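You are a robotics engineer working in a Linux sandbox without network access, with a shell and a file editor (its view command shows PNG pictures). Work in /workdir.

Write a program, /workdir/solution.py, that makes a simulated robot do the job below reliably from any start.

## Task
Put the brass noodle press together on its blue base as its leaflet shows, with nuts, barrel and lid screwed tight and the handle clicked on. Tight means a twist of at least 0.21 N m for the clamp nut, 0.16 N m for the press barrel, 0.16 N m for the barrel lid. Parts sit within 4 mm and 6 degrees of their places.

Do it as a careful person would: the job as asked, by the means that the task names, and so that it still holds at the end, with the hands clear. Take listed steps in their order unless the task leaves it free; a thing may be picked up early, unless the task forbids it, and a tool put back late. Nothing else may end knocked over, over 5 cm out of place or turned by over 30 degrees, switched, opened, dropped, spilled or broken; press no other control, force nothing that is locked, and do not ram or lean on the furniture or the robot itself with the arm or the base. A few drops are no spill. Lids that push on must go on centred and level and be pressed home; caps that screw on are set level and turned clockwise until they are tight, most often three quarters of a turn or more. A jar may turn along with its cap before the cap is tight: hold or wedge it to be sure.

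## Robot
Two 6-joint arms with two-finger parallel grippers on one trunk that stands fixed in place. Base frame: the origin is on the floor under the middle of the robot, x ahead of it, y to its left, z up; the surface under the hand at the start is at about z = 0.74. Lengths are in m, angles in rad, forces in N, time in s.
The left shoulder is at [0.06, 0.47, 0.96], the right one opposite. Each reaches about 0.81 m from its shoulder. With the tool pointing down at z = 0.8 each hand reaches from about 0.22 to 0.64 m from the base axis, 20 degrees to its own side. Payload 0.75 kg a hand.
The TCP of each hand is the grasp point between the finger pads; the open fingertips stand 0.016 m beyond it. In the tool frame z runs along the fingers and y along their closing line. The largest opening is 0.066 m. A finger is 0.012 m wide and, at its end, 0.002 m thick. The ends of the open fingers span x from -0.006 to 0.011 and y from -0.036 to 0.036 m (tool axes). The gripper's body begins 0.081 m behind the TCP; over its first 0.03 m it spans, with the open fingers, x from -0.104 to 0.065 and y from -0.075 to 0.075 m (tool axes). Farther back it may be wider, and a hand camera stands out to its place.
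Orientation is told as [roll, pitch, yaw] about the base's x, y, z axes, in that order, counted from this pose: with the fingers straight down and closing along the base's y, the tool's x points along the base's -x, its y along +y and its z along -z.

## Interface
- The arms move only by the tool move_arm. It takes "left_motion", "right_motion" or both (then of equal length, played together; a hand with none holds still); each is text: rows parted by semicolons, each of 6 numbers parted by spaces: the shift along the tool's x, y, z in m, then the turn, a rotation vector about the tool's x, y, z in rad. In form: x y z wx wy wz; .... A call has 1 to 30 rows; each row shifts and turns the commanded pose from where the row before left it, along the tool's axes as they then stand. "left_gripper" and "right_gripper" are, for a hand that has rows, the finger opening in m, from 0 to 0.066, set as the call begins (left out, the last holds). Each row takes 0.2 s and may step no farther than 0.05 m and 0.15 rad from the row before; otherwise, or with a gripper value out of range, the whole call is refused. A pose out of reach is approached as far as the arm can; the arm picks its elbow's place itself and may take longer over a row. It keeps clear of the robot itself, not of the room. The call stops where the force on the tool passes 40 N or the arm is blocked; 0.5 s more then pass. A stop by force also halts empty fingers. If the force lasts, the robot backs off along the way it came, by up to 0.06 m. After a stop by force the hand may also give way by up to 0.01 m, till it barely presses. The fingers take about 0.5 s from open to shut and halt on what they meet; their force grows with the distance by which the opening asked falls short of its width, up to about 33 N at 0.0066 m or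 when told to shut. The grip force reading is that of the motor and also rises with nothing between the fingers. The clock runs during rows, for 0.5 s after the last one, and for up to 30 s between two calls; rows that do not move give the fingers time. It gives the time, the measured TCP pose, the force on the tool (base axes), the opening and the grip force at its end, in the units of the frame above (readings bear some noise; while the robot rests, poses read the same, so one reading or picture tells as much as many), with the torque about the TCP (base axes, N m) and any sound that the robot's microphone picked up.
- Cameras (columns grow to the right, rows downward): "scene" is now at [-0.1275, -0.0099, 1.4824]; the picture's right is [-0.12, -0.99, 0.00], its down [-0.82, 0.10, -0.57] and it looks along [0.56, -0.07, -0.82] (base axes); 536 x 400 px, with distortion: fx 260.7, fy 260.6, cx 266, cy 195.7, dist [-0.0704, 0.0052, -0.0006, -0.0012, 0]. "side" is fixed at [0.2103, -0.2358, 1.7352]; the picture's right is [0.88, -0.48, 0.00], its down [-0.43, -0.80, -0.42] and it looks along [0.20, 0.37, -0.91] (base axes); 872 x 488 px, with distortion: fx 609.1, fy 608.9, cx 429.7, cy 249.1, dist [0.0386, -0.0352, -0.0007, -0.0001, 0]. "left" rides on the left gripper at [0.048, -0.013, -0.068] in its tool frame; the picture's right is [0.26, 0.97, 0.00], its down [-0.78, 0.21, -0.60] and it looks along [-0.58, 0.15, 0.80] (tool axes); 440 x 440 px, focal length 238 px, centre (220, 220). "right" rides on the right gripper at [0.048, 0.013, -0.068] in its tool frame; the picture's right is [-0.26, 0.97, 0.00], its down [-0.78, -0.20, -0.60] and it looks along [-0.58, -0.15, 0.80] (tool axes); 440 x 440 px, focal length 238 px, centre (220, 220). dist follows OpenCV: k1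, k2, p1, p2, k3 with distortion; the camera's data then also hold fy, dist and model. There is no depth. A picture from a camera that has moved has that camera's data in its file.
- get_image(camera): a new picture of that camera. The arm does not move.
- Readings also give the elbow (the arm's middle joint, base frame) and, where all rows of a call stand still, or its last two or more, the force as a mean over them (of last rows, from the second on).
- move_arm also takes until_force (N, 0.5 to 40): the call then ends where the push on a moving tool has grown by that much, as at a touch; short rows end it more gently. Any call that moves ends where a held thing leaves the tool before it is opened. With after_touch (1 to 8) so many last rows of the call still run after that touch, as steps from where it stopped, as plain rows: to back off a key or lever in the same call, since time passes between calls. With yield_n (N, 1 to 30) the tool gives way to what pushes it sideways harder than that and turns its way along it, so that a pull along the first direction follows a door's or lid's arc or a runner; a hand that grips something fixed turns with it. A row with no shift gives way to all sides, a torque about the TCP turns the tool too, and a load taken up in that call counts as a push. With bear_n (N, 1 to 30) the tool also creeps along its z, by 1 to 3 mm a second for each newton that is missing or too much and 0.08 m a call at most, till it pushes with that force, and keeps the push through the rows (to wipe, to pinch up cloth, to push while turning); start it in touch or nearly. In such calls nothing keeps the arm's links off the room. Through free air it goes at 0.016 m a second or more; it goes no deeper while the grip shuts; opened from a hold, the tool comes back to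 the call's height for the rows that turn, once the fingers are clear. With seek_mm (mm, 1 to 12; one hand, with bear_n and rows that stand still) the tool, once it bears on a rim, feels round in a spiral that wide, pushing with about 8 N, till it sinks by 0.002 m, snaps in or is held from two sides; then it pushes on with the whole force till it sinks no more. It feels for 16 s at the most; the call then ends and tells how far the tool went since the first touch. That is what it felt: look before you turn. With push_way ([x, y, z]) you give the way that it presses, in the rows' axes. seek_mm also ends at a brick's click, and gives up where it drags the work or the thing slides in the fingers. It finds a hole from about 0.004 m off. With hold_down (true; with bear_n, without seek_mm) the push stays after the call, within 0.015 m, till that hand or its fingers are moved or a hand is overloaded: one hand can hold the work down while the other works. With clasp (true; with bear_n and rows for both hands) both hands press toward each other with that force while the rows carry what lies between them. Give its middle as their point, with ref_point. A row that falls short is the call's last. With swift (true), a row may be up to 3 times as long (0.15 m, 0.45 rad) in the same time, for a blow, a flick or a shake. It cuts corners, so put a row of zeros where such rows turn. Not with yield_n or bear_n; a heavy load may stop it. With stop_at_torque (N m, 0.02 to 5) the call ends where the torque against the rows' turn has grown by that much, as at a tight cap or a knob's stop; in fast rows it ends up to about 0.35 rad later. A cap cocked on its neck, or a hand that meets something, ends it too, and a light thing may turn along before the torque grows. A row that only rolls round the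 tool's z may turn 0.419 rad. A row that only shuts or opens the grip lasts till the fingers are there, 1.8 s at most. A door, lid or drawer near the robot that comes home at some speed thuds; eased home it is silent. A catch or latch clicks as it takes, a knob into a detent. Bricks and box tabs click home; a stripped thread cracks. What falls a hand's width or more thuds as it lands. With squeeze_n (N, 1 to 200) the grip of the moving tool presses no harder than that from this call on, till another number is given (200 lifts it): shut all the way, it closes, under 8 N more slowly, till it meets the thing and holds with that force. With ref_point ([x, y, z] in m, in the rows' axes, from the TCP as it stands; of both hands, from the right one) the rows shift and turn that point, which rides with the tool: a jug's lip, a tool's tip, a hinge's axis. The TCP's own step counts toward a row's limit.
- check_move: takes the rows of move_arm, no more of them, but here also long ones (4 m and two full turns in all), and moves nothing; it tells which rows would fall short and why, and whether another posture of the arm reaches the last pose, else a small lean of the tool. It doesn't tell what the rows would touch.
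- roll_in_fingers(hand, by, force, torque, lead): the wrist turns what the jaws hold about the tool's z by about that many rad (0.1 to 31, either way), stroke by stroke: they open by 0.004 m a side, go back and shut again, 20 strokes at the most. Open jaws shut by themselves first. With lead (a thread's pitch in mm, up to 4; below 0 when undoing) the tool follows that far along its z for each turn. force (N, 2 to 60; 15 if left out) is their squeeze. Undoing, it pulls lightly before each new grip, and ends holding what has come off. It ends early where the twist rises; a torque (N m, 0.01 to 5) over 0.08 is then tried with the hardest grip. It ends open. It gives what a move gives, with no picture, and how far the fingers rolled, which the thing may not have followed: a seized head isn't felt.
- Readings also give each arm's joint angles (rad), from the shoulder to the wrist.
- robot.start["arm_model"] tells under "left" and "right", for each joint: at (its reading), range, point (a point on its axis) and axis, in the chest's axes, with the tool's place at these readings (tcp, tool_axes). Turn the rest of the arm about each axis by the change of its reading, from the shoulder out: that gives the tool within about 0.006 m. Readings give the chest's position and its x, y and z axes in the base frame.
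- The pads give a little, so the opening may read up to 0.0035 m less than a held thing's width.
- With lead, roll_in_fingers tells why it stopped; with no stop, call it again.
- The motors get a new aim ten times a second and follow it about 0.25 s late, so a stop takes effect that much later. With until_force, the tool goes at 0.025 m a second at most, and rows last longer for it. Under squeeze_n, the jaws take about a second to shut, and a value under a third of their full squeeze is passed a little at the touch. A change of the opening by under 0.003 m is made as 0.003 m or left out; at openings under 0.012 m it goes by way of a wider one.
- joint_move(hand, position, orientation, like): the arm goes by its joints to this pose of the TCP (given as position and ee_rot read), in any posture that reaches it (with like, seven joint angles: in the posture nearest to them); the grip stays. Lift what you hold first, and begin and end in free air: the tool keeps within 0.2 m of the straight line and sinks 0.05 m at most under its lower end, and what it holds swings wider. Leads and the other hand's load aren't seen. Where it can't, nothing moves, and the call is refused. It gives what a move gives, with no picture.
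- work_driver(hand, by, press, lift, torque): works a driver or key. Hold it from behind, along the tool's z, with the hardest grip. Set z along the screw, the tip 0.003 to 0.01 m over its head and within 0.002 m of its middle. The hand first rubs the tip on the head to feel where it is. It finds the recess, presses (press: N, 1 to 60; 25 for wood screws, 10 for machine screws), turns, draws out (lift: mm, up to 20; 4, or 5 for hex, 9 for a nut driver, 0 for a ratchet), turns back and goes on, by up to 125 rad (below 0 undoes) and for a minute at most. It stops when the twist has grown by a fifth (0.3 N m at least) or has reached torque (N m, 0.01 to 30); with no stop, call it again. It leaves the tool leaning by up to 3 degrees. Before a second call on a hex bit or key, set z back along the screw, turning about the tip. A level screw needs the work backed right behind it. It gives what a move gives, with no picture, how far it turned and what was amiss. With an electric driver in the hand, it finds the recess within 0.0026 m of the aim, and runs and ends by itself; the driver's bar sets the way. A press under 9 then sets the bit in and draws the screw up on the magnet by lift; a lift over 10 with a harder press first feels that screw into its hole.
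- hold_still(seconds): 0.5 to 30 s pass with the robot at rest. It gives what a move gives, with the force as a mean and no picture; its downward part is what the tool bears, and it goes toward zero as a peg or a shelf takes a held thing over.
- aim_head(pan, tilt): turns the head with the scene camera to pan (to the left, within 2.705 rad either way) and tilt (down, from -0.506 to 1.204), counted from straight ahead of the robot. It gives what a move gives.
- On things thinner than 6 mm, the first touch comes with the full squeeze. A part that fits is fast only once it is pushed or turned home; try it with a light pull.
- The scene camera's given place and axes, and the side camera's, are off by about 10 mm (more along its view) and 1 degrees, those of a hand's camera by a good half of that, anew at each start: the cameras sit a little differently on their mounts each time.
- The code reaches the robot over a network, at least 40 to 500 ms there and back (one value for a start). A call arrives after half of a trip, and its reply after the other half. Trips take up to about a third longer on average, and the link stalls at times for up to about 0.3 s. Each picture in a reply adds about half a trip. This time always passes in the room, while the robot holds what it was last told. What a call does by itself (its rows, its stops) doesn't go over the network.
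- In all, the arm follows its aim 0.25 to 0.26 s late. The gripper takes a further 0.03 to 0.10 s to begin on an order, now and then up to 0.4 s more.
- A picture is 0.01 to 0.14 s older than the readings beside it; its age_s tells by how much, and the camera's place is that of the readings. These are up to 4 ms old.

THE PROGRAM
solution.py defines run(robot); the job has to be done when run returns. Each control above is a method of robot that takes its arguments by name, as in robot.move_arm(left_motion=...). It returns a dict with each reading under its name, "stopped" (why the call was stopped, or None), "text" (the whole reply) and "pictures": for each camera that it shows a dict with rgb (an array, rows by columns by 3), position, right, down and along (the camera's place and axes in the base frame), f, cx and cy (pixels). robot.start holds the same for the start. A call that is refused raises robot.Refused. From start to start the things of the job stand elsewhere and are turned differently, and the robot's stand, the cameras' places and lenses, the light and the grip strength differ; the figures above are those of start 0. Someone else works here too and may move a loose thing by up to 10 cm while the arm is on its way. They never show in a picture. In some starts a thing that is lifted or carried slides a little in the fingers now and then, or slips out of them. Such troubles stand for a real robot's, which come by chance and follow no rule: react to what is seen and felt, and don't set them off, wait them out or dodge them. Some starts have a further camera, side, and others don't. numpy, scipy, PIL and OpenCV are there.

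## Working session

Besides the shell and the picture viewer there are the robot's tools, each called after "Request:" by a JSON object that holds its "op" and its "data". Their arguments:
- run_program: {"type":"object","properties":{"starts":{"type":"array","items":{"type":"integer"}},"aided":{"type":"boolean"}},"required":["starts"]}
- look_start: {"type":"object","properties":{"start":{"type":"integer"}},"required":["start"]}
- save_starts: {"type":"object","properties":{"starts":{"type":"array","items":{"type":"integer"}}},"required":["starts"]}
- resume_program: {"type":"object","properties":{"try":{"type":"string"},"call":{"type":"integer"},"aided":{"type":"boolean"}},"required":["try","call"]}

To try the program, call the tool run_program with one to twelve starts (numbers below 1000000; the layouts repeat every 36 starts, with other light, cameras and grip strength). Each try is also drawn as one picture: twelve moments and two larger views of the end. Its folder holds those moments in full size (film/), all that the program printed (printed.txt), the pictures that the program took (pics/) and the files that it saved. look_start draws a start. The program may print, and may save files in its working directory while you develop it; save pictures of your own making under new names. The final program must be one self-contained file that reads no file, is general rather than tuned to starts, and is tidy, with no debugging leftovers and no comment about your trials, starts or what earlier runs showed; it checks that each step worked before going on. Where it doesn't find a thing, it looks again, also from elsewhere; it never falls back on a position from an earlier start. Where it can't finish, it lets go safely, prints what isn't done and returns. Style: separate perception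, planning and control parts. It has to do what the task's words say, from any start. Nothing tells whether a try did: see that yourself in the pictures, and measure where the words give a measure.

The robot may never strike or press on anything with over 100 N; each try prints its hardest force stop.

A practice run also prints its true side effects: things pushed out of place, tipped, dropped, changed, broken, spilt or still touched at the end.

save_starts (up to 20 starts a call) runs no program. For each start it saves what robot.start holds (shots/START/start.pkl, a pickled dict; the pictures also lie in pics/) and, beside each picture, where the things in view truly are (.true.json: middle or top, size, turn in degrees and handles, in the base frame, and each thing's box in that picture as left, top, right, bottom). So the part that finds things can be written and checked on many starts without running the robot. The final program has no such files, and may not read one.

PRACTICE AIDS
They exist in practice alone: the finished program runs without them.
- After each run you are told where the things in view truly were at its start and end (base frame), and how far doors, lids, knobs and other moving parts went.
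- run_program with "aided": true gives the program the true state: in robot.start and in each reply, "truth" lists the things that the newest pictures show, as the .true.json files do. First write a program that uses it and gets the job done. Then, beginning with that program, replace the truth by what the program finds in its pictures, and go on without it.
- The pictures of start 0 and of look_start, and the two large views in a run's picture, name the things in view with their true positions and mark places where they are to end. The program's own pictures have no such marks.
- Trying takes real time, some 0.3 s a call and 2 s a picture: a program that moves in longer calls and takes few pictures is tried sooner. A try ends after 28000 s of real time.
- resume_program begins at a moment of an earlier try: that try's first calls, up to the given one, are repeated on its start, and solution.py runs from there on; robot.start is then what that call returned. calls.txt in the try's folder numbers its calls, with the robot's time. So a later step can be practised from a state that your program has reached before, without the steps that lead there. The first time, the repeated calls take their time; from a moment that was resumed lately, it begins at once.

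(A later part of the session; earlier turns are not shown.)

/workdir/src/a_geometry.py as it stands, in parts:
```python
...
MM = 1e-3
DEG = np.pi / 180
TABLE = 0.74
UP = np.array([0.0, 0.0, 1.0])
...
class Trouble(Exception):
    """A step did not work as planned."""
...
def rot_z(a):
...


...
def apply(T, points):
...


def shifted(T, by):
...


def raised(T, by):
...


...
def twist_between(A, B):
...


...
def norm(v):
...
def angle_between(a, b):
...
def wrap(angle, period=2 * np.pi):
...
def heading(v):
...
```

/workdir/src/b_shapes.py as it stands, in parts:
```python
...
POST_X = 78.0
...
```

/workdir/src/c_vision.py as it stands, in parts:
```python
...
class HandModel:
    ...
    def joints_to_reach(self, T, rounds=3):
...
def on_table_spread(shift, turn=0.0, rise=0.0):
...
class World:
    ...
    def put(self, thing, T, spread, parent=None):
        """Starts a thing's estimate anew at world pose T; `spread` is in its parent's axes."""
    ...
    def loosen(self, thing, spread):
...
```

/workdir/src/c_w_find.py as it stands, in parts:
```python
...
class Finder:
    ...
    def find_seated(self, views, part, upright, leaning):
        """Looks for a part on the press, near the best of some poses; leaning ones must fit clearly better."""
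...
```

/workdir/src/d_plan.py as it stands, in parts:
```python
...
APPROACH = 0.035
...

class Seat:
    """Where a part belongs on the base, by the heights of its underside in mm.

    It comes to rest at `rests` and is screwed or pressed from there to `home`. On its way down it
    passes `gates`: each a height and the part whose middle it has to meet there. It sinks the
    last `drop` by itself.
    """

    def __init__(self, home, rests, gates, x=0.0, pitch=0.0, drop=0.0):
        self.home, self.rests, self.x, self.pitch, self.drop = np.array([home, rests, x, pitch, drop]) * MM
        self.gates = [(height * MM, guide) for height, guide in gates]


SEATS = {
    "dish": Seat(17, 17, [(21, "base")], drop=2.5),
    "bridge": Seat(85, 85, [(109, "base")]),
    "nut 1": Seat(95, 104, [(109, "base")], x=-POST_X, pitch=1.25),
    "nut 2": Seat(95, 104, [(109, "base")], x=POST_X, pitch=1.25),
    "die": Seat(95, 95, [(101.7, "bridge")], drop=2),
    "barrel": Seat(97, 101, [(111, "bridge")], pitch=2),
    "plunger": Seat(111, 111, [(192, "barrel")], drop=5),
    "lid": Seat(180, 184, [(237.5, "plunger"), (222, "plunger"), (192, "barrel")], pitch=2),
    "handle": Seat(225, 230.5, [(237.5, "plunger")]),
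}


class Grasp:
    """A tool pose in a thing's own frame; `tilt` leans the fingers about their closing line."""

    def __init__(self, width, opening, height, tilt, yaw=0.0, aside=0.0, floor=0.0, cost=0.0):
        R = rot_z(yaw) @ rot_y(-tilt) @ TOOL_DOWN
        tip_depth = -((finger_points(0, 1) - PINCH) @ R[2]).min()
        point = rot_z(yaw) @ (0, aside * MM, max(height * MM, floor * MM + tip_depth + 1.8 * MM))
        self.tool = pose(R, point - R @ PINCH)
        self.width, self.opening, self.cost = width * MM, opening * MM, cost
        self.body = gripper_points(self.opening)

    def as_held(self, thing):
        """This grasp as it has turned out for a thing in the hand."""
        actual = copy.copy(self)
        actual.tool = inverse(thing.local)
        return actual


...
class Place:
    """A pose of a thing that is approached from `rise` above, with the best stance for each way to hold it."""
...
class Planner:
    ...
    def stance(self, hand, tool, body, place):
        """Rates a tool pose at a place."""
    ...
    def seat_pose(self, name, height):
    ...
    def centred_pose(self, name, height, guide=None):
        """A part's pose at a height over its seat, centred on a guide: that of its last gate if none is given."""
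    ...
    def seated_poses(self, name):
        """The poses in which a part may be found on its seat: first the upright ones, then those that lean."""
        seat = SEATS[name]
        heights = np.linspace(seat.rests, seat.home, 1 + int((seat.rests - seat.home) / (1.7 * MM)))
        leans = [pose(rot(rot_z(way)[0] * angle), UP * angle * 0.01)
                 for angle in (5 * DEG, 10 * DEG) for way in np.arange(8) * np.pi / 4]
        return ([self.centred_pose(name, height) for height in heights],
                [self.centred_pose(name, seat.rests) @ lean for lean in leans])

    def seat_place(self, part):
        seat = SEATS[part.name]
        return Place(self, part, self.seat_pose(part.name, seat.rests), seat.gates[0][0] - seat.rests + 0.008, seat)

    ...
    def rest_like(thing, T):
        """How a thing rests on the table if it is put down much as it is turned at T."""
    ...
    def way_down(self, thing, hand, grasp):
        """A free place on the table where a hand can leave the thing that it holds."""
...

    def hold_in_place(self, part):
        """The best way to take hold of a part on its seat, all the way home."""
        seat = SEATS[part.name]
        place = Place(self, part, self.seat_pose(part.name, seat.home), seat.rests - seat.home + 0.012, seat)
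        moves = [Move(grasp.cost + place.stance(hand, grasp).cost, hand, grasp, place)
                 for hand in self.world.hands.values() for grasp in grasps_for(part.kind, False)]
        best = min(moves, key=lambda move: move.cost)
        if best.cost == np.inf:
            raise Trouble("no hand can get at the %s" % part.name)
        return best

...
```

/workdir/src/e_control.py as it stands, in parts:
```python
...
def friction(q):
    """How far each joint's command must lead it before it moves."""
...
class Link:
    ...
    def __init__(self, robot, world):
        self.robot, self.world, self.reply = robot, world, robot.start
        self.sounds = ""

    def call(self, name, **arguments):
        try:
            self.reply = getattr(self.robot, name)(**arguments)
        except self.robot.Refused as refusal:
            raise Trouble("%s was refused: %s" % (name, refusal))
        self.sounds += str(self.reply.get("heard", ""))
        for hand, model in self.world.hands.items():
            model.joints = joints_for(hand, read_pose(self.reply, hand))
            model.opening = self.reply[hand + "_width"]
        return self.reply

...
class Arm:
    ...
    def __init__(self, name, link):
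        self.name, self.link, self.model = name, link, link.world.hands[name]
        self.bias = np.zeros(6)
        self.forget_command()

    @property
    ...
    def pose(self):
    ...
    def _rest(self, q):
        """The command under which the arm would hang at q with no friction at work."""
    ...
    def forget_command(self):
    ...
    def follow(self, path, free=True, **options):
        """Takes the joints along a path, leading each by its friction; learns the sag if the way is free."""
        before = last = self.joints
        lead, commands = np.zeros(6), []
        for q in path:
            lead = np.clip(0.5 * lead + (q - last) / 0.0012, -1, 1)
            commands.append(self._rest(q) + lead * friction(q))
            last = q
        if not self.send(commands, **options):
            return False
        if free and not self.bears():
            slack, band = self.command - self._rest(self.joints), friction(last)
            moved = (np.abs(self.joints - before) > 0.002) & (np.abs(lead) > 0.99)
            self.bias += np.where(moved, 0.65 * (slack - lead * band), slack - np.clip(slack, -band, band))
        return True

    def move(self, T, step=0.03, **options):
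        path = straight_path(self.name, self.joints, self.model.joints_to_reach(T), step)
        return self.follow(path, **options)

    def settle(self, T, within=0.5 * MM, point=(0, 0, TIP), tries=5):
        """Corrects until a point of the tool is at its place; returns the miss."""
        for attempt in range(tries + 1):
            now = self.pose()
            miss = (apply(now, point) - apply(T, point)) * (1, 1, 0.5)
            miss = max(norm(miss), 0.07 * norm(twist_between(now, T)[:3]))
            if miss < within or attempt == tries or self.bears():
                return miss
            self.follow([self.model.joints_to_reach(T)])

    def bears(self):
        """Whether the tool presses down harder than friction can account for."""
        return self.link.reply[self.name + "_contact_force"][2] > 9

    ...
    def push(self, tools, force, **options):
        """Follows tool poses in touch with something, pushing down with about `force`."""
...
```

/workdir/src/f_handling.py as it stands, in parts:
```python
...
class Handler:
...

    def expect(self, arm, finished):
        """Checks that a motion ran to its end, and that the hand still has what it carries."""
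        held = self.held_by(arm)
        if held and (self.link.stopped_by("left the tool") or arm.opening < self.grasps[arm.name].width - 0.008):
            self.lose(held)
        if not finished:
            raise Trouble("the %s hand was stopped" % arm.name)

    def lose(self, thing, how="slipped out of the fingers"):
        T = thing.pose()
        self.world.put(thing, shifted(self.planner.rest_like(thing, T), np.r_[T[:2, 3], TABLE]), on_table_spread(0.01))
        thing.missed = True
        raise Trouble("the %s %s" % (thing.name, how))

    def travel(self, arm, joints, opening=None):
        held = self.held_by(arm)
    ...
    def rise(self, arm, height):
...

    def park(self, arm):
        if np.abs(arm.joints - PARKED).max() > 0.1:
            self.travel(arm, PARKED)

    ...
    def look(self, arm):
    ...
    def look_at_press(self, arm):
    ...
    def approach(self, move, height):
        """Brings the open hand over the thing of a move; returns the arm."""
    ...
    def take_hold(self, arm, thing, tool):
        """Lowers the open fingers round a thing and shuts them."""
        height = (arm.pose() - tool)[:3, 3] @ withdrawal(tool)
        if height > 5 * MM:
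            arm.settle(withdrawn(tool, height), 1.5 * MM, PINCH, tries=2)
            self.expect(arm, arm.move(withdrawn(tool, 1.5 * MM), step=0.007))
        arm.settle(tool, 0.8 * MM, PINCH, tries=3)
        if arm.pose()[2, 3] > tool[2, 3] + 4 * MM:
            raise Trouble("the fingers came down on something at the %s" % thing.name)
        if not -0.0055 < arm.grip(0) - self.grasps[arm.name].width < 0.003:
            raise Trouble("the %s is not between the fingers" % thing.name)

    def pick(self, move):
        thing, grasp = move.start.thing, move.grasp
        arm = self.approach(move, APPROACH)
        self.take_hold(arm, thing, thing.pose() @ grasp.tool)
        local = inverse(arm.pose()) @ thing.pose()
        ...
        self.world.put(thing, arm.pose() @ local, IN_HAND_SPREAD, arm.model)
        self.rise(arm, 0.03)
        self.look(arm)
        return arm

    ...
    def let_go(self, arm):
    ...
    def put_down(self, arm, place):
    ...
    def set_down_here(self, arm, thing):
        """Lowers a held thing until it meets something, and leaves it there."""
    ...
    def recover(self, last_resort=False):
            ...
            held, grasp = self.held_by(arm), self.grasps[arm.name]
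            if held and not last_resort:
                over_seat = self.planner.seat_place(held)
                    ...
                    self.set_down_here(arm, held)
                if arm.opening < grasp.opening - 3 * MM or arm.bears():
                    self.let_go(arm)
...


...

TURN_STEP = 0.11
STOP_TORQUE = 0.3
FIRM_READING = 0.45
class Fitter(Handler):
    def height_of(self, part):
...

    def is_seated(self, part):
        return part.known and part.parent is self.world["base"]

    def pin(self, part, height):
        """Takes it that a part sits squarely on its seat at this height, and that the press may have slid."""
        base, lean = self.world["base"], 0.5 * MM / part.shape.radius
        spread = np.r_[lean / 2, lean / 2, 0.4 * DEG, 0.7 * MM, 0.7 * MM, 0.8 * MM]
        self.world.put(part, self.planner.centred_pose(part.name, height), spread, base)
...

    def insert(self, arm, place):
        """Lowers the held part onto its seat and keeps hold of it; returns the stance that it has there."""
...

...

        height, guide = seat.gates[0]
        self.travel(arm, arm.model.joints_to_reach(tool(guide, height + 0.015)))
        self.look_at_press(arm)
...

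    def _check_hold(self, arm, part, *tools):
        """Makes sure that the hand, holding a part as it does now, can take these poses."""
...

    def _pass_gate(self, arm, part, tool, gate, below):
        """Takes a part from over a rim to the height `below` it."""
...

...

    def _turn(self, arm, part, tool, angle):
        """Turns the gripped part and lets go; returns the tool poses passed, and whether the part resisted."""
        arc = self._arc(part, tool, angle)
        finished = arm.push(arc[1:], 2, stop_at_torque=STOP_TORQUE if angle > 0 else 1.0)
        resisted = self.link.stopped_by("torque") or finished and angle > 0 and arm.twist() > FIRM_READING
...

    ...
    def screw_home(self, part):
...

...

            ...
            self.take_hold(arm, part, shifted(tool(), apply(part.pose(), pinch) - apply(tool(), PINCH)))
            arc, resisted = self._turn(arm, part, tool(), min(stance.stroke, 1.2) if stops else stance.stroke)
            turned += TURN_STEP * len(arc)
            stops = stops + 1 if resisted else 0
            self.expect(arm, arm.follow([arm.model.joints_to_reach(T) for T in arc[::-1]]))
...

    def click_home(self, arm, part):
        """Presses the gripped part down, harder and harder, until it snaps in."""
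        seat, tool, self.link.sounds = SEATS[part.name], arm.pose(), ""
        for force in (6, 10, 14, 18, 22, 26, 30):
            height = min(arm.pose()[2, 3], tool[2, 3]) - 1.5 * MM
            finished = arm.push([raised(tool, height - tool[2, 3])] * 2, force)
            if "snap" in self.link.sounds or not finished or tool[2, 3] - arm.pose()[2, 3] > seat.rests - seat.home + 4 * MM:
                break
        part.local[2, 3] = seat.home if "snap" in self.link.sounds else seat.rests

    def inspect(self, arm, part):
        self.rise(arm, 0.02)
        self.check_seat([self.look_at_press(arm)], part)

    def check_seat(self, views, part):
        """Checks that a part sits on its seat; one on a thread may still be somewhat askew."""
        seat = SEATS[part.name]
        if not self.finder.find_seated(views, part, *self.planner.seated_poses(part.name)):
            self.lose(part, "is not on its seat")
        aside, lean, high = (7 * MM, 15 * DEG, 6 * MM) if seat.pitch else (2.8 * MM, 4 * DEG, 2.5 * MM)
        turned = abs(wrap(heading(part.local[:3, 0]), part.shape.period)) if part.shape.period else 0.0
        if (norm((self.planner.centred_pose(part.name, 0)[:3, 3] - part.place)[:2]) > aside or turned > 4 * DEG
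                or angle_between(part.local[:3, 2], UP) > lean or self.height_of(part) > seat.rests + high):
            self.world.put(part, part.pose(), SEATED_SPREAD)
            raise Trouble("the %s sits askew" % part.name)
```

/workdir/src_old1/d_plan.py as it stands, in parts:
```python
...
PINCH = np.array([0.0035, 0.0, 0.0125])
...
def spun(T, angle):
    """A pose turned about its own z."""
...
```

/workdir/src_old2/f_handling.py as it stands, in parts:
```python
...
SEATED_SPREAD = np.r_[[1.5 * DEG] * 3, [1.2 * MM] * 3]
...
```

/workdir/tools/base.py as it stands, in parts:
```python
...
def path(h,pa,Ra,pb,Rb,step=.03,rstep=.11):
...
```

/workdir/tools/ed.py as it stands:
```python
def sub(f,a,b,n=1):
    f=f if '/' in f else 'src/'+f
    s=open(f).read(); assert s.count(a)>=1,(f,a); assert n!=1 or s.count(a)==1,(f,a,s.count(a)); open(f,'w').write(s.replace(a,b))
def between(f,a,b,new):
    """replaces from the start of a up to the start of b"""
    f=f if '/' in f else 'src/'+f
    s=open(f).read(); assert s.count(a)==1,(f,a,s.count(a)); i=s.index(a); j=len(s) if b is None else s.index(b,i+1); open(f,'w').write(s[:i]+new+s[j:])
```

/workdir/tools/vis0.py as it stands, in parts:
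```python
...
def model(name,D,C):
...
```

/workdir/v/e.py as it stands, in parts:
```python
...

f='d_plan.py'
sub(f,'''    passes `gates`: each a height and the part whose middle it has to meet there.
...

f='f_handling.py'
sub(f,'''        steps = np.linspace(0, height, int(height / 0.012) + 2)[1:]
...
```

```bash
cd /workdir && cat src/a_geometry.py; sed -n 1,235p src/b_shapes.py
```

```text
import contextlib
import copy
import functools
import itertools

import cv2
import numpy as np

MM = 1e-3
DEG = np.pi / 180
TABLE = 0.74
UP = np.array([0.0, 0.0, 1.0])
HANDS = ("left", "right")


class Trouble(Exception):
    """A step did not work as planned."""


# ======================================================================================
# Geometry and kinematics
# ======================================================================================

def rot(vector):
    return cv2.Rodrigues(np.asarray(vector, float))[0]


def rotvec(R):
    return cv2.Rodrigues(np.ascontiguousarray(R))[0].ravel()


def rot_x(a):
    c, s = np.cos(a), np.sin(a)
    return np.array([[1.0, 0, 0], [0, c, -s], [0, s, c]])


def rot_y(a):
    c, s = np.cos(a), np.sin(a)
    return np.array([[c, 0, s], [0, 1.0, 0], [-s, 0, c]])


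def rot_z(a):
    c, s = np.cos(a), np.sin(a)
    return np.array([[c, -s, 0], [s, c, 0], [0, 0, 1.0]])


def pose(R=None, p=(0, 0, 0)):
    T = np.eye(4)
    if R is not None:
        T[:3, :3] = R
    T[:3, 3] = p
    return T


def inverse(T):
    return pose(T[:3, :3].T, -T[:3, :3].T @ T[:3, 3])


def apply(T, points):
    return np.asarray(points) @ T[:3, :3].T + T[:3, 3]


def shifted(T, by):
    return pose(T[:3, :3], T[:3, 3] + by)


def raised(T, by):
    return shifted(T, UP * by)


def withdrawal(tool):
    """The way up from a tool pose that is square to the fingers' closing line."""
    return unit(UP - tool[2, 1] * tool[:3, 1])


def withdrawn(tool, by):
    return shifted(tool, withdrawal(tool) * by)


def spun(T, angle):
    """A pose turned about its own z."""
    return T @ pose(rot_z(angle))


def levelled(T):
    return pose(turn_onto(T[:3, 2], UP) @ T[:3, :3], T[:3, 3])


def is_upright(T):
    return T[2, 2] > 0.7


def nudged(T, twist):
    """T turned about its own origin and shifted, both in its parent's axes."""
    return pose(rot(twist[:3]) @ T[:3, :3], T[:3, 3] + twist[3:])


def twist_between(A, B):
    return np.r_[rotvec(B[:3, :3] @ A[:3, :3].T), B[:3, 3] - A[:3, 3]]


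def unit(v):
    return v / (np.linalg.norm(v, axis=-1, keepdims=True) + 1e-12)


def norm(v):
    return float(np.linalg.norm(v))


def angle_between(a, b):
    return float(np.arccos(np.clip(unit(a) @ unit(b), -1, 1)))


def turn_onto(a, b):
    """The least rotation that takes direction a onto direction b."""
    return rot(unit(np.cross(a, b)) * angle_between(a, b))


def wrap(angle, period=2 * np.pi):
    return (angle + period / 2) % period - period / 2


def heading(v):
    return float(np.arctan2(v[1], v[0]))


def orthonormal(M):
    u, _, vt = np.linalg.svd(M)
    return u @ vt


TOOL_DOWN = np.diag([-1.0, 1.0, -1.0])
SHOULDER = {"left": np.array([0.06, 0.47, 0.96]), "right": np.array([0.06, -0.47, 0.96])}
MIRROR = {"left": -1.0, "right": 1.0}
UPPER_ARM, UPPER_ARM_BEND, FOREARM, HAND_LENGTH = np.hypot(0.3, 0.06), np.arctan2(0.06, 0.3), 0.3, 0.2
JOINT_LOW = np.array([-3.0, -1.7, 0.38, -2.6, 0.25, -2.98])
JOINT_HIGH = np.array([3.0, 1.19, 2.9, 2.6, 2.15, 2.98])
OPEN = 0.066
TIP = 0.016


def read_pose(reply, hand):
    roll, pitch, yaw = reply[hand + "_ee_rot"]
    return pose(rot_z(yaw) @ rot_y(pitch) @ rot_x(roll) @ TOOL_DOWN, reply[hand + "_position"])


def arm_links(hand, q):
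    """Elbow, wrist and tool pose for six joint angles."""
    m = MIRROR[hand]
    R = rot_z(m * q[0])
    elbow = SHOULDER[hand] + (R @ rot_y(q[1] + UPPER_ARM_BEND))[:, 2] * UPPER_ARM
    R = R @ rot_y(q[1] + q[2])
    wrist = elbow + R[:, 2] * FOREARM
    R = R @ rot_z(m * q[3]) @ rot_y(q[4]) @ rot_z(m * q[5])
    return elbow, wrist, pose(R, wrist + R[:, 2] * HAND_LENGTH)


def forward(hand, q):
    return arm_links(hand, q)[2]


def joints_for(hand, T):
    """Joint angles for a tool pose; beyond reach they are those of the stretched arm."""
    m = MIRROR[hand]
    w = T[:3, 3] - HAND_LENGTH * T[:3, 2] - SHOULDER[hand]
    d = norm(w)
    lean = np.arctan2(np.hypot(w[0], w[1]), w[2])
    upper = lean - np.arccos(np.clip((UPPER_ARM ** 2 + d * d - FOREARM ** 2) / (2 * UPPER_ARM * d), -1, 1))
    fore = lean + np.arccos(np.clip((FOREARM ** 2 + d * d - UPPER_ARM ** 2) / (2 * FOREARM * d), -1, 1))
    M = (rot_z(heading(w)) @ rot_y(fore)).T @ T[:3, :3]
    return np.array([m * heading(w), upper - UPPER_ARM_BEND, fore - upper + UPPER_ARM_BEND,
                     m * np.arctan2(M[1, 2], M[0, 2]), np.arccos(np.clip(M[2, 2], -1, 1)),
                     m * np.arctan2(M[2, 1], -M[2, 0])])


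def within_limits(q, margin=0.0):
    return bool(np.all(q > JOINT_LOW + margin) and np.all(q < JOINT_HIGH - margin))


def gravity_levers(q):
    """Levers of the arm's weight about the shoulder and the elbow."""
    hand = np.sin(q[1] + q[2] + q[4] * np.cos(q[3])) * HAND_LENGTH
    elbow = np.sin(q[1] + q[2]) * FOREARM + 0.5 * hand
    return np.sin(q[1] + UPPER_ARM_BEND) * UPPER_ARM + 0.6 * elbow, elbow


def straight_path(hand, start, goal, step=0.03, turn=0.1):
    """Joint angles along a straight tool path, with the last joint turning evenly."""
    A, B = forward(hand, start), forward(hand, goal)
    swing = angle_between(A[:3, 2], B[:3, 2]) + np.abs(goal - start) @ [0.7, 0, 0, 0.4, 0, 1]
    count = int(np.ceil(max(norm(B[:3, 3] - A[:3, 3]) / step, swing / turn, 1)))
    path = []
    for t in np.arange(1, count) / count:
        axis = A[:3, 2] * (1 - t) + B[:3, 2] * t
        q = joints_for(hand, pose(turn_onto(A[:3, 2], axis) @ A[:3, :3], A[:3, 3] * (1 - t) + B[:3, 3] * t))
        q[5] = start[5] * (1 - t) + goal[5] * t
        path.append(q)
    return path + [goal]


# ======================================================================================
# Perception: shapes of the things (sizes in mm, origin under the middle, z up)
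# ======================================================================================

def slab_interval(origin, ray, low, high):
    ray = np.where(np.abs(ray) < 1e-9, 1e-9, ray)
    a, b = (low - origin) / ray, (high - origin) / ray
    return np.minimum(a, b), np.maximum(a, b)


def cylinder_interval(origin, ray, radius):
    a = (ray[:, :2] ** 2).sum(1) + 1e-12
    b = (origin[:, :2] * ray[:, :2]).sum(1)
    disc = b * b - a * ((origin[:, :2] ** 2).sum(1) - radius ** 2)
    root = np.sqrt(np.maximum(disc, 0))
    return np.where(disc > 0, (-b - root) / a, 9.0), np.where(disc > 0, (-b + root) / a, -9.0)


class Solid:
    """A tube, or a box if `size` holds two half widths; it runs from z0 to z1 in `frame`."""

    def __init__(self, z0, z1, size, bore=0.0, x=0.0, frame=None, outline=1.0):
        self.z0, self.z1, self.bore = z0 * MM, z1 * MM, bore * MM
        self.size = np.asarray(size) * MM
        self.round = self.size.ndim == 0
        self.frame = pose(p=(x * MM, 0, 0)) if frame is None else frame
        self.back = inverse(self.frame)
        self.outline = outline if self.round else 0.0

    def moved(self, T):
        moved = copy.copy(self)
        moved.frame, moved.back = T @ self.frame, inverse(T @ self.frame)
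        return moved

    def hides(self, points, eye, skin=0.25 * MM):
        origin = apply(self.back, points)
        ray = apply(self.back, eye) - origin
        spans = [slab_interval(origin[:, 2], ray[:, 2], self.z0 + skin, self.z1 - skin)]
        if self.round:
            spans.append(cylinder_interval(origin, ray, self.size - skin))
        else:
            spans += [slab_interval(origin[:, i], ray[:, i], skin - self.size[i], self.size[i] - skin)
                      for i in (0, 1)]
        enter = np.maximum(np.max([s[0] for s in spans], 0), 0)
        leave = np.minimum(np.min([s[1] for s in spans], 0), 1)
        hit = enter < leave
        if self.bore:
            bore_in, bore_out = cylinder_interval(origin, ray, self.bore + skin)
            hit &= (bore_in > enter) | (bore_out < leave)
        return hit

    def distance(self, points):
        p = apply(self.back, points)
        along = np.maximum(self.z0 - p[:, 2], p[:, 2] - self.z1)
        if self.round:
            radial = np.hypot(p[:, 0], p[:, 1])
            gaps = [along, np.maximum(radial - self.size, (self.bore or -1) - radial)]
        else:
            gaps = [along, np.abs(p[:, 0]) - self.size[0], np.abs(p[:, 1]) - self.size[1]]
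        return np.linalg.norm(np.maximum(gaps, 0), axis=0) + np.minimum(np.max(gaps, 0), 0)

    def silhouette(self, eye):
        e = apply(self.back, eye)
        spread = np.arccos(min(1.0, self.size / max(np.hypot(e[0], e[1]), 1e-6)))
        sides = []
        for a in (heading(e) - spread, heading(e) + spread):
            x, y = self.size / MM * np.cos(a), self.size / MM * np.sin(a)
            sides.append(line((x, y, self.z0 / MM), (x, y, self.z1 / MM), self.outline))
        return moved_edges(self.frame, np.vstack(sides))


def line(a, b, weight=1.0, spacing=4.0):
    """Edge samples: rows of point, tangent as long as the sample, weight."""
    a, b = np.array(a, float), np.array(b, float)
    n = int(np.clip(norm(b - a) / spacing, 4, 28))
    t = (np.arange(n)[:, None] + 0.5) / n
    return np.c_[(a + (b - a) * t) * MM, np.tile((b - a) / n * MM, (n, 1)), np.full(n, weight)]


def circle(z, radius, weight=1.0, x=0.0):
    n = int(np.clip(2.5 * radius, 16, 56))
    a = (np.arange(n) + 0.5) * 2 * np.pi / n
    points = np.c_[x + radius * np.cos(a), radius * np.sin(a), np.full(n, z)]
    return np.c_[points * MM, np.c_[-np.sin(a), np.cos(a), 0 * a] * 2 * np.pi * radius / n * MM, np.full(n, weight)]


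def rectangle(z, half_x, half_y, weight=1.0):
    corners = [(half_x, half_y, z), (-half_x, half_y, z), (-half_x, -half_y, z), (half_x, -half_y, z)]
    return np.vstack([line(corners[i - 1], corners[i], weight) for i in range(4)])


def moved_edges(T, edges):
    return np.c_[apply(T, edges[:, :3]), edges[:, 3:6] @ T[:3, :3].T, edges[:, 6]]


class Shape:
    """Solids, edges and a patch of known tint. `period` is the turn after which it looks the same (0: any)."""

    def __init__(self, solids, edges, tint, patches, radius, height, period=0.0, bulk=None):
        self.solids, self.bulk, self.fixed_edges = solids, bulk or solids, np.vstack(edges)
        self.tint, self.patch = tint, np.vstack(patches)[:, :3]
        self.radius, self.height, self.period = radius * MM, height * MM, period

    def joined(self, others):
        """This shape with others on it, each given with its pose."""
        whole = copy.copy(self)
        whole.solids = self.solids + [s.moved(T) for shape, T in others for s in shape.solids]
        whole.fixed_edges = np.vstack([self.fixed_edges] + [moved_edges(T, shape.fixed_edges) for shape, T in others])
        return whole

    def filling(self):
        """Points within the solids."""
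        steps = np.arange(-0.1, 0.14, 0.012)
        grid = np.stack(np.meshgrid(steps, steps, steps), -1).reshape(-1, 3) + (0.004, 0.004, 0.0055)
        return grid[self.distance(grid) < -0.5 * MM]

    def middle(self, T):
        return apply(T, (0, 0, self.height / 2))

    def outline(self, T):
        return apply(T, self.fixed_edges[:, :3])

    def edges(self, eye):
        return np.vstack([self.fixed_edges] + [s.silhouette(eye) for s in self.solids if s.outline])

    def hides(self, points, eye):
        return np.any([s.hides(points, eye) for s in self.solids], 0)

    def distance(self, points):
        return np.min([s.distance(points) for s in self.bulk], 0)


POST_X = 78.0
HANDLE_BAR = pose(rot_y(np.pi / 2), (0, 0, 20 * MM))
LEAFLET_FACE = pose(rot_x(61 * DEG), (0, -21 * MM, 133.5 * MM))
SHAPES = {
    "base": Shape(
        [Solid(5.5, 15, (99.5, 61.5)), Solid(15, 19.5, 56.7, 53, outline=0)]
        + [Solid(15, 84.7, 8.2, x=x) for x in (-POST_X, POST_X)]
        + [Solid(84.7, 108, 3.9, x=x, outline=0.6) for x in (-POST_X, POST_X)],
        [rectangle(15, 99.5, 61.5), rectangle(6, 99.7, 61.7, 0.5), circle(18, 52.9, 0.6), circle(15, 56.7, 0.4)]
        + [circle(z, r, w, x) for x in (-POST_X, POST_X)
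           for z, r, w in ((84.7, 8.3, 1), (15, 8.2, 0.4), (109.2, 3.0, 0.7))],
        "cool", [rectangle(15, 91, 53)], 118, 109, np.pi),
    "dish": Shape(
        [Solid(0, 30, 51.5, 49.5, outline=0.4), Solid(0, 2.5, 51.5, outline=0)],
        [circle(29.5, 52.0), circle(1, 51.2, 0.4)],
        "grey", [circle(3, 25), circle(16, 49)], 52, 30),
    "bridge": Shape(
        [Solid(0, 9, (95, 29), 15), Solid(9, 16.7, 25.3, 21.2, outline=0)],
        [rectangle(9, 95, 29), rectangle(0, 95, 29, 0.4), circle(9, 4.45, 1, -POST_X), circle(9, 4.45, 1, POST_X),
         circle(9, 14.9), circle(15.3, 21.2, 0.6), circle(16.7, 25.3, 0.6), circle(9, 25.3, 0.4)],
        "grey", [rectangle(9, 66, 22)], 99, 17, np.pi),
    "nut": Shape(
        [Solid(0, 15, 14.7, outline=0.5)],
        [circle(15, 14.75), circle(15, 3.8), circle(0, 14.75, 0.4)],
        "grey", [circle(15, 9.5)], 15, 15),
    "die": Shape(
        [Solid(0, 14.8, 20.4, outline=0.6)],
        [circle(16, 18.9, 0.7), circle(14.8, 20.4), circle(1, 20.3, 0.5)],
        "brass", [circle(16, 8), circle(16, 15)], 20.5, 16),
    "barrel": Shape(
        [Solid(0, 18.6, 29.7, 26, outline=0.7), Solid(10, 18.6, 29.7, 18.2, outline=0), Solid(18.6, 94.5, 22.2, 18.2)],
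        [circle(0, 29.7, 0.6), circle(18.6, 29.8), circle(18.6, 22.2, 0.6), circle(94.5, 22.2), circle(94, 18.2)],
        "brass", [circle(18.7, 26), circle(40, 22.3), circle(70, 22.3)], 30, 95),
    "plunger": Shape(
        [Solid(0, 13.5, 17.2, outline=0.6), Solid(13.5, 125.5, 5.4)],
        [circle(13.5, 17.0), circle(1, 17.2, 0.5), circle(126, 4.5, 0.7)],
        "brass", [circle(13.5, 11.5), circle(7, 17.3)], 17.5, 126),
    "lid": Shape(
        [Solid(0, 19, 27.8, 6, outline=0.5)],
        [circle(19, 27.9), circle(19, 6.0), circle(0, 27.9, 0.5)],
        "brass", [circle(19, 13), circle(19, 23)], 28, 19),
    "handle": Shape(
        [Solid(0, 25.2, 14, outline=0.6), Solid(-55, 55, 7.5, frame=HANDLE_BAR)],
        [circle(28, 11.0), circle(25.2, 14.0, 0.7), circle(0, 13.9, 0.4)]
        + [moved_edges(HANDLE_BAR, circle(z, 7.0, 0.6)) for z in (-55, 55)],
        "brass", [circle(28, 6)], 55, 28, np.pi),
    "leaflet": Shape(
        [Solid(-70, 0, (210, 150), frame=LEAFLET_FACE)],
        [moved_edges(LEAFLET_FACE, rectangle(0, 210, 150))],
        "grey", [moved_edges(LEAFLET_FACE, line((-190, -138, 0), (190, -138, 0)))], 270, 265, 2 * np.pi),
    "stand": Shape(
        [Solid(122, 130.5, 97, 76, outline=0)], [circle(130.5, 97), circle(130.5, 76)],
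        "grey", [circle(130.5, 87)], 97, 143, bulk=[Solid(0, 143, 97)]),
    "spreader": Shape(
        [Solid(0, 12, 28, outline=0), Solid(12, 29, 6)], [circle(12, 28), circle(29, 6, 0.6)],
        "grey", [circle(12, 14)], 29, 29),
    "cap": Shape([Solid(0, 16, 14.5, outline=0.5)], [circle(16.5, 13.3), circle(0, 14.7, 0.4)], "brass", [circle(16, 7)], 15, 16),
    "knob": Shape([Solid(0, 18, 13.3, outline=0.5)], [circle(18.5, 13), circle(0, 13.3, 0.4)], "red", [circle(18, 7)], 14, 18),
}


PINCH = np.array([0.0035, 0.0, 0.0125])


def finger_edges(opening):
    """The outline of both fingers as the hand's camera sees it, in tool axes."""
    y, edges = opening / 2 / MM, []
    for s in (-1, 1):
        edges += [line((-17.3, s * (y + 4.5), -30), (-0.9, s * y, 15), spacing=3),
                  line((0.1, s * y, 16), (7.7, s * y, 16), spacing=3),
                  line((8.9, s * (y + 3.4), 15), (15.9, s * (y + 17.6), -19), spacing=3)]
    return np.vstack(edges)


def finger_points(opening, side):
    """Points on one finger, in tool axes."""
    z = np.array([16, 11, 5, -2, -10, -19, -29, -40, -51, -62, -73])
    low, high, inner, outer = (np.interp(-z, (-16, 19, 57), v)
                               for v in ((-1, -14, -28), (9, 16, 23), (0, 3.5, 7), (3, 17.5, 29)))
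    return np.vstack([np.c_[x, side * (y + opening / 2 / MM), z]
                      for x in (low, (low + high) / 2, high) for y in (inner, outer)]) * MM


def box_points(*spans, spacing=17):
    axes = [np.linspace(low, high, int((high - low) / spacing) + 2) for low, high in spans]
    points = np.stack(np.meshgrid(*axes), -1).reshape(-1, 3)
    return points[np.any((points == points.min(0)) | (points == points.max(0)), 1)] * MM


GRIPPER_BODY = np.vstack([box_points((-30, 18), (-76, 76), (-103, -78)),
                          box_points((-40, 24), (-24, 24), (-210, -100), spacing=25),
                          box_points((32, 65), (-22, 22), (-93, -75)),
                          box_points((-115, -60), (-22, 22), (-142, -98), spacing=23)])


def gripper_points(opening):
    """Points on the gripper in tool axes, and the room that each needs."""
    fingers = np.vstack([finger_points(opening, side) for side in (-1, 1)])
    room = np.r_[np.interp(fingers[:, 2], (-0.06, TIP), (4 * MM, 0.5 * MM)), np.full(len(GRIPPER_BODY), 7 * MM)]
    return np.vstack([fingers, GRIPPER_BODY]), room
```

```bash
cd /workdir && rm -rf src_old4 && cp -r src src_old4 && cat > v/e1.py <<'EOF'
import sys; sys.path.insert(0,'tools')
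from ed import *
# ---- control
sub('e_control.py','''        self.sounds = ""

''','''        self.snapped = False

''')
sub('e_control.py','''        self.sounds += str(self.reply.get("heard", ""))
''','''        self.snapped |= "snap" in str(self.reply.get("heard", ""))
''')
sub('e_control.py','''        self.bias = np.zeros(6)
        self.forget_command()
''','''        self.forget_command()
''')
sub('e_control.py','''        self.bias = np.zeros(6)
        self.command = self._rest(self.joints)
''','''        self.bias, self.doubt = np.zeros(6), 3.0
        self.command = self._rest(self.joints)
''')
between('e_control.py','''        if free and not self.bears():''','''    def move(self''','''        if free and not self.bears():
            self._learn_sag(before, lead)
        return True

    def _learn_sag(self, before, lead):
        """Takes in where the arm has come to rest: the more, the farther it has moved."""
        slack, band = self.command - self._rest(self.joints), friction(self.joints)
        moved = (np.abs(self.joints - before) > 0.002) & (np.abs(lead) > 0.99)
        self.doubt += 0.12 + (norm(self.joints - before) / 0.25) ** 2
        gain = min(0.7, self.doubt / (self.doubt + 1))
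        self.bias += gain * (slack - np.where(moved, lead * band, np.clip(slack, -band, band)))
        self.doubt = min(self.doubt * (1 - gain), 0.7)

''')
between('e_control.py','''    def settle(self''','''    def bears(''','''    def settle(self, T, within, point, tries):
        """Corrects until a point of the tool is at its place, asking a little less each time."""
        for attempt in range(tries):
            now = self.pose()
            miss = (apply(now, point) - apply(T, point)) * (1, 1, 0.7)
            if max(norm(miss), 0.07 * norm(twist_between(now, T)[:3])) < within * (1 + 0.35 * attempt) or self.bears():
                break
            self.follow([self.model.joints_to_reach(T)])

''')
# ---- plan
between('d_plan.py','''class Seat:''','''class Grasp:''','''class Seat:
    """Where a part belongs on the base, by the heights of its underside in mm.

    It comes to rest at `rests` and is screwed or pressed from there to `home`. Over `clear` it is free
    of the press. On its way down it passes `gates`: each a height and the part whose middle it has
    to meet there. It sinks the last `drop` by itself.
    """

    def __init__(self, home, rests, gates, x=0.0, pitch=0.0, drop=0.0, clear=0.0):
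        self.home, self.rests, self.x, self.pitch, self.drop = np.array([home, rests, x, pitch, drop]) * MM
        self.gates = [(height * MM, guide) for height, guide in gates]
        self.clear = max(clear * MM, self.gates[0][0])
        self.clicks = home < rests and not pitch


SEATS = {
    "dish": Seat(17, 17, [(21, "base")], drop=2.5),
    "bridge": Seat(85, 85, [(109, "base")]),
    "nut 1": Seat(95, 104, [(109, "base")], x=-POST_X, pitch=1.25),
    "nut 2": Seat(95, 104, [(109, "base")], x=POST_X, pitch=1.25),
    "die": Seat(95, 95, [(101.7, "bridge")], drop=2),
    "barrel": Seat(97, 101, [(111, "bridge")], pitch=2),
    "plunger": Seat(111, 111, [(192, "barrel")], drop=5),
    "lid": Seat(180, 184, [(225.5, "barrel"), (192, "barrel")], pitch=2, clear=237.5),
    "handle": Seat(225, 230.5, [(237.5, "lid")]),
}


''')
sub('d_plan.py','''        return ([self.centred_pose(name, height) for height in heights],
''','''        turns = np.arange(0, np.pi, 6 * DEG) if seat.clicks else [0.0]
        return ([spun(self.centred_pose(name, height), turn) for height in heights for turn in turns],
''')
sub('d_plan.py','seat.gates[0][0] - seat.rests + 0.008, seat)','seat.clear - seat.rests + 0.008, seat)')
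sub('d_plan.py','''    def hold_in_place(self, part):
        """The best way to take hold of a part on its seat, all the way home."""
        seat = SEATS[part.name]
        place = Place(self, part, self.seat_pose(part.name, seat.home), seat.rests - seat.home + 0.012, seat)
''','''    def hold_in_place(self, part, turn=0.0):
        """The best way to take hold of a part that is turned so on its seat, all the way home."""
        seat = SEATS[part.name]
        T = spun(self.seat_pose(part.name, seat.home), turn)
        place = Place(self, part, T, seat.rests - seat.home + 0.012, seat)
''')
# ---- handling
f='f_handling.py'
sub(f,'''    def expect(self, arm, finished):''','''    def has_clicked(self, thing):
        return SEATS[thing.name].clicks and self.link.snapped

    def expect(self, arm, finished):''')
sub(f,'''    def lose(self, thing, how="slipped out of the fingers"):
        T = thing.pose()
        self.world.put(thing, shifted(self.planner.rest_like(thing, T), np.r_[T[:2, 3], TABLE]), on_table_spread(0.01))
        thing.missed = True
        raise Trouble("the %s %s" % (thing.name, how))
''','''    def lose(self, thing, how="slipped out of the fingers"):
        if not self.has_clicked(thing):
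            T = shifted(self.planner.rest_like(thing, thing.pose()), np.r_[thing.place[:2], TABLE])
            self.world.put(thing, T, on_table_spread(0.01))
            thing.missed = True
        raise Trouble("the %s %s" % (thing.name, how))
''')
sub(f,'''    def park(self, arm):''','''    def lift(self, arm, part, least):
        """Lifts the held part straight up; from its seat, until it is free of the press."""
        way = self.planner.seat_pose(part.name, SEATS[part.name].clear + 0.008)[:3, 3] - part.place
        self.rise(arm, max(least, way[2]) if norm(way[:2]) < 0.03 else least)

    def park(self, arm):''')
sub(f,'''        arm.settle(tool, 0.8 * MM, PINCH, tries=3)
        if arm.pose()[2, 3] > tool[2, 3] + 4 * MM:''','''        arm.settle(tool, 1.2 * MM, PINCH, tries=4)
        if arm.pose()[2, 3] > tool[2, 3] + 4.5 * MM:''')
sub(f,'''        self.rise(arm, 0.03)
        self.look(arm)
        return arm''','''        self.lift(arm, thing, 0.03)
        self.look(arm)
        return arm''')
between(f,'''            if held and not last_resort:''','''                if arm.opening < grasp.opening''','''            if held and self.has_clicked(held):
                self.world.put(held, held.pose(), SEATED_SPREAD, self.world["base"])
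                held = None
            if held and not last_resort:
                self.lift(arm, held, 0.01)
                self.put_down(arm, self.planner.way_down(held, arm.model, grasp.as_held(held)))
            elif grasp:
                if held:
                    self.set_down_here(arm, held)
''')
sub(f,'''TURN_STEP = 0.11
''','''FAST_TURN, SLOW_TURN = 0.11, 0.07
''')
sub(f,'''    def is_seated(self, part):''','''    def turn_of(self, part):
        """How far a seated part is turned from the way it belongs, counterclockwise."""
        return wrap(heading(part.local[:3, 0]), part.shape.period) if part.shape.period else 0.0

    def is_seated(self, part):''')
sub(f,'''        base, lean = self.world["base"], 0.5 * MM / part.shape.radius
''','''        base, lean = self.world["base"], 0.5 * MM / max(part.shape.radius, part.shape.height)
''')
between(f,'''        height, guide = seat.gates[0]
''','''    def _check_hold(''','''        guide, self.link.snapped = seat.gates[0][1], False
        self.travel(arm, arm.model.joints_to_reach(tool(guide, seat.clear + 0.015)))
        self.look_at_press(arm)
        self._check_hold(arm, part, tool(guide, seat.rests), tool(guide, seat.clear))
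        for height, guide in seat.gates:
            self._pass_gate(arm, part, functools.partial(tool, guide), height)
        way = np.arange(self.height_of(part), seat.rests, -0.004)
        self.expect(arm, arm.push([tool(guide, h) for h in np.r_[way, seat.rests]], 3))
        if not self._works_down(arm, part, functools.partial(tool, guide), seat.rests + 3 * MM, (1, 2, 3, 4)):
            raise Trouble("the %s does not go down to its seat" % part.name)
        self.world.put(part, tool(guide, seat.rests) @ part.local, SEATED_SPREAD, base)
        self.world.loosen(base, on_table_spread(1.2 * MM, 0.7 * DEG))
        return stance

''')
between(f,'''    def _pass_gate(''','''    def _turn(self''','''    def _pass_gate(self, arm, part, tool, gate):
        """Takes a part down past a rim; where it catches there, lifts it, looks and aims anew."""
        over, below = gate + 4 * MM, max(SEATS[part.name].rests, gate - 7 * MM)
        for radii in ((), (1, 2), (), (2, 3, 4)):
            self.expect(arm, arm.move(tool(over + MM), step=0.005))
            arm.settle(tool(over), 1.2 * MM, part.local[:3, 3], tries=2)
            self.look_at_press(arm)
            if arm.bears() and self.height_of(part) > over + 4 * MM:
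                raise Trouble("the %s meets something over its seat" % part.name)
            arm.settle(tool(over), 0.7 * MM, part.local[:3, 3], tries=4)
            self.expect(arm, arm.push([tool(h) for h in np.linspace(over, below, 6)], 1.5))
            if self._works_down(arm, part, tool, (gate + below) / 2, radii):
                return
        raise Trouble("the %s does not go onto its seat" % part.name)

    def _works_down(self, arm, part, tool, through, radii):
        """Whether a part sinks under a height, if need be while it is moved round in circles of these radii in mm."""
        if self.height_of(part) > through:
            self.look_at_press(arm)
        for radius, half in itertools.product(radii, (0, np.pi)):
            if self.height_of(part) > through:
                circle_ = [radius * MM * rot_z(half + a)[:2, 0] for a in np.arange(1, 7) * np.pi / 6]
                self.expect(arm, arm.push([tool(through - MM, aside) for aside in circle_], 3))
        seat = SEATS[part.name]
        return self.height_of(part) <= max(through, seat.rests + 2 * MM + seat.drop if radii else 0)

    def _arc(self, part, tool, angle, step=FAST_TURN):
        """Tool poses that turn a part clockwise by an angle and follow its thread."""
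        seat, middle = SEATS[part.name], self.planner.centred_pose(part.name, 0)[:3, 3]
        spare = max(0.0, self.height_of(part) - seat.home)
        return [shifted(pose(rot_z(-a)) @ shifted(tool, -middle), middle - UP * min(spare, seat.pitch * a / (2 * np.pi)))
                for a in np.linspace(0, angle, int(abs(angle) / step) + 2)]

''')
sub(f,'''    def _turn(self, arm, part, tool, angle):''','''    def _turn(self, arm, part, tool, angle, step=FAST_TURN):''')
sub(f,'''        arc = self._arc(part, tool, angle)
        finished''','''        arc = self._arc(part, tool, angle, step)
        finished''')
sub(f,'''            arc, resisted = self._turn(arm, part, tool(), min(stance.stroke, 1.2) if stops else stance.stroke)
            turned += TURN_STEP * len(arc)
''','''            step = SLOW_TURN if stops or self.height_of(part) < seat.home + 1.2 * MM else FAST_TURN
            arc, resisted = self._turn(arm, part, tool(), min(stance.stroke, 28 * step) if step == SLOW_TURN else stance.stroke, step)
            turned += step * len(arc)
''')
between(f,'''    def click_home(''',None,'''    def click_home(self, arm, part):
        """Presses the gripped part down, harder and harder, until it snaps in."""
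        seat, tool = SEATS[part.name], arm.pose()
        for force in (6, 10, 14, 18, 22, 26, 30):
            sunk = max(0.0, tool[2, 3] - arm.pose()[2, 3])
            if self.has_clicked(part) or sunk > seat.rests - seat.home + 4 * MM:
                break
            if not arm.push([raised(tool, -sunk - 1.5 * MM)] * 2, force):
                break
        part.local[2, 3] = seat.home if self.has_clicked(part) else seat.rests

    def adjust(self, part):
        """Takes hold of a seated part that clicks, to press it home or else to turn it the way it belongs."""
        move = self.planner.hold_in_place(part, self.turn_of(part))
        arm = self.approach(move, move.start.rise)
        tool, angle = part.pose() @ move.grasp.tool, np.clip(self.turn_of(part), -30 * DEG, 30 * DEG)
        self._check_hold(arm, part, self._arc(part, tool, angle)[-1])
        self.take_hold(arm, part, tool)
        if self.is_home(part):
            self._turn(arm, part, arm.pose(), angle, SLOW_TURN)
        else:
            self.click_home(arm, part)
            self.let_go(arm)
        self.rise(arm, APPROACH)

    def is_home(self, part):
        return self.has_clicked(part) or self.height_of(part) < SEATS[part.name].home + 1.5 * MM

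    def inspect(self, arm, part):
        self.rise(arm, 0.02)
        self.check_seat([self.look_at_press(arm)], part)

    def check_seat(self, views, part):
        """Checks that a part sits on its seat; one that is yet to be screwed or pressed home may be somewhat askew."""
        seat = SEATS[part.name]
        if not self.finder.find_seated(views, part, *self.planner.seated_poses(part.name)):
            self.lose(part, "is not on its seat")
        aside, lean, high = (7 * MM, 15 * DEG, 6 * MM) if seat.home < seat.rests else (2.8 * MM, 4 * DEG, 2.5 * MM)
        aside, high = aside + seat.drop / 2, high + seat.drop * (part.kind == "plunger")
        off = self.planner.centred_pose(part.name, seat.rests)[:3, 3] - part.place
        askew = (norm(off[:2]) > aside or -off[2] > high or angle_between(part.local[:3, 2], UP) > lean
                 or abs(self.turn_of(part)) > 4 * DEG and not seat.clicks)
        if askew and not self.has_clicked(part):
            self.world.put(part, part.pose(), SEATED_SPREAD)
            raise Trouble("the %s sits askew" % part.name)
''')
EOF
python3 v/e1.py; grep -n "seat \|^.*check_seat" runs/020*/dev.txt | grep "seat  *[a-z]" | head -50; ls runs | tail -12
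```

```text
runs/020_start116/dev.txt:36:93 t196   check_seat dish 
runs/020_start116/dev.txt:55:119 t235   check_seat bridge 
runs/020_start116/dev.txt:76:151 t299   check_seat nut 1 
runs/020_start116/dev.txt:122:232 t511   check_seat nut 1 
runs/020_start116/dev.txt:133:248 t532   check_seat nut 1 
runs/020_start116/dev.txt:140:257 t540   check_seat nut 1 
runs/020_start116/dev.txt:159:283 t578   check_seat nut 2 
runs/020_start116/dev.txt:243:434 t880   check_seat nut 2 
runs/020_start116/dev.txt:250:443 t889   check_seat nut 2 
runs/020_start116/dev.txt:267:473 t938   check_seat die 
runs/020_start116/dev.txt:308:542 t1076   check_seat barrel 
runs/020_start116/dev.txt:336:589 t1172   check_seat barrel 
runs/020_start116/dev.txt:343:598 t1181   check_seat barrel 
runs/020_start116/dev.txt:360:624 t1223   check_seat plunger 
runs/020_start116/dev.txt:361:624     TROUBLE in check_seat the plunger sits askew 
runs/020_start116/dev.txt:396:673 t1305   check_seat plunger 
runs/020_start116/dev.txt:423:709 t1362   check_seat lid 
runs/020_start116/dev.txt:451:749 t1449   check_seat lid 
runs/020_start116/dev.txt:458:758 t1459   check_seat lid 
runs/020_start116/dev.txt:478:791 t1513   check_seat handle 
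runs/020_start118/dev.txt:29:78 t177   check_seat dish 
runs/020_start118/dev.txt:52:114 t249   check_seat bridge 
runs/020_start118/dev.txt:73:141 t302   check_seat nut 1 
runs/020_start118/dev.txt:153:283 t588   check_seat nut 1 
runs/020_start118/dev.txt:160:291 t598   check_seat nut 1 
runs/020_start118/dev.txt:175:321     TROUBLE in _pass_gate the nut 2 does not go onto its seat w27.2 F[ 13 -16   2] M0.13 nut 2[ 73.8   2.6 108.1] lean[ 0.2 -0.5]
runs/020_start118/dev.txt:176:321    TROUBLE in insert the nut 2 does not go onto its seat w27.2 F[ 13 -16   2] M0.13 nut 2[ 73.8   2.6 108.1] lean[ 0.2 -0.5]
runs/020_start118/dev.txt:203:366 t742   check_seat nut 2 
runs/020_start118/dev.txt:283:498 t1024   check_seat nut 2 
runs/020_start118/dev.txt:290:507 t1035   check_seat nut 2 
runs/020_start118/dev.txt:308:536 t1086   check_seat die 
runs/020_start118/dev.txt:349:600 t1218   check_seat barrel 
runs/020_start118/dev.txt:389:665 t1330   check_seat barrel 
runs/020_start118/dev.txt:411:688 t1366   check_seat barrel 
runs/020_start118/dev.txt:418:697 t1375   check_seat barrel 
runs/020_start118/dev.txt:435:725 t1421   check_seat plunger 
runs/020_start118/dev.txt:462:764 t1476   check_seat lid 
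runs/020_start118/dev.txt:502:831 t1591   check_seat lid 
runs/020_start118/dev.txt:509:840 t1600   check_seat lid 
runs/020_start118/dev.txt:529:872 t1665   check_seat handle 
runs/020_start122/dev.txt:39:79 t192   check_seat dish 
runs/020_start122/dev.txt:59:107 t236   check_seat bridge 
runs/020_start122/dev.txt:80:138 t292   check_seat nut 1 
runs/020_start122/dev.txt:180:321 t638   check_seat nut 1 
runs/020_start122/dev.txt:186:330 t654   check_seat nut 1 
runs/020_start122/dev.txt:205:358 t708   check_seat nut 2 
runs/020_start122/dev.txt:251:436 t929   check_seat nut 2 
runs/020_start122/dev.txt:258:444 t940   check_seat nut 2 
runs/020_start122/dev.txt:275:471 t983   check_seat die 
runs/020_start122/dev.txt:320:546 t1149   check_seat barrel 
019_start116
019_start118
019_start122
019_start126
019_start143
019_start2
020_start116
020_start118
020_start122
020_start126
020_start143
021_start126
```

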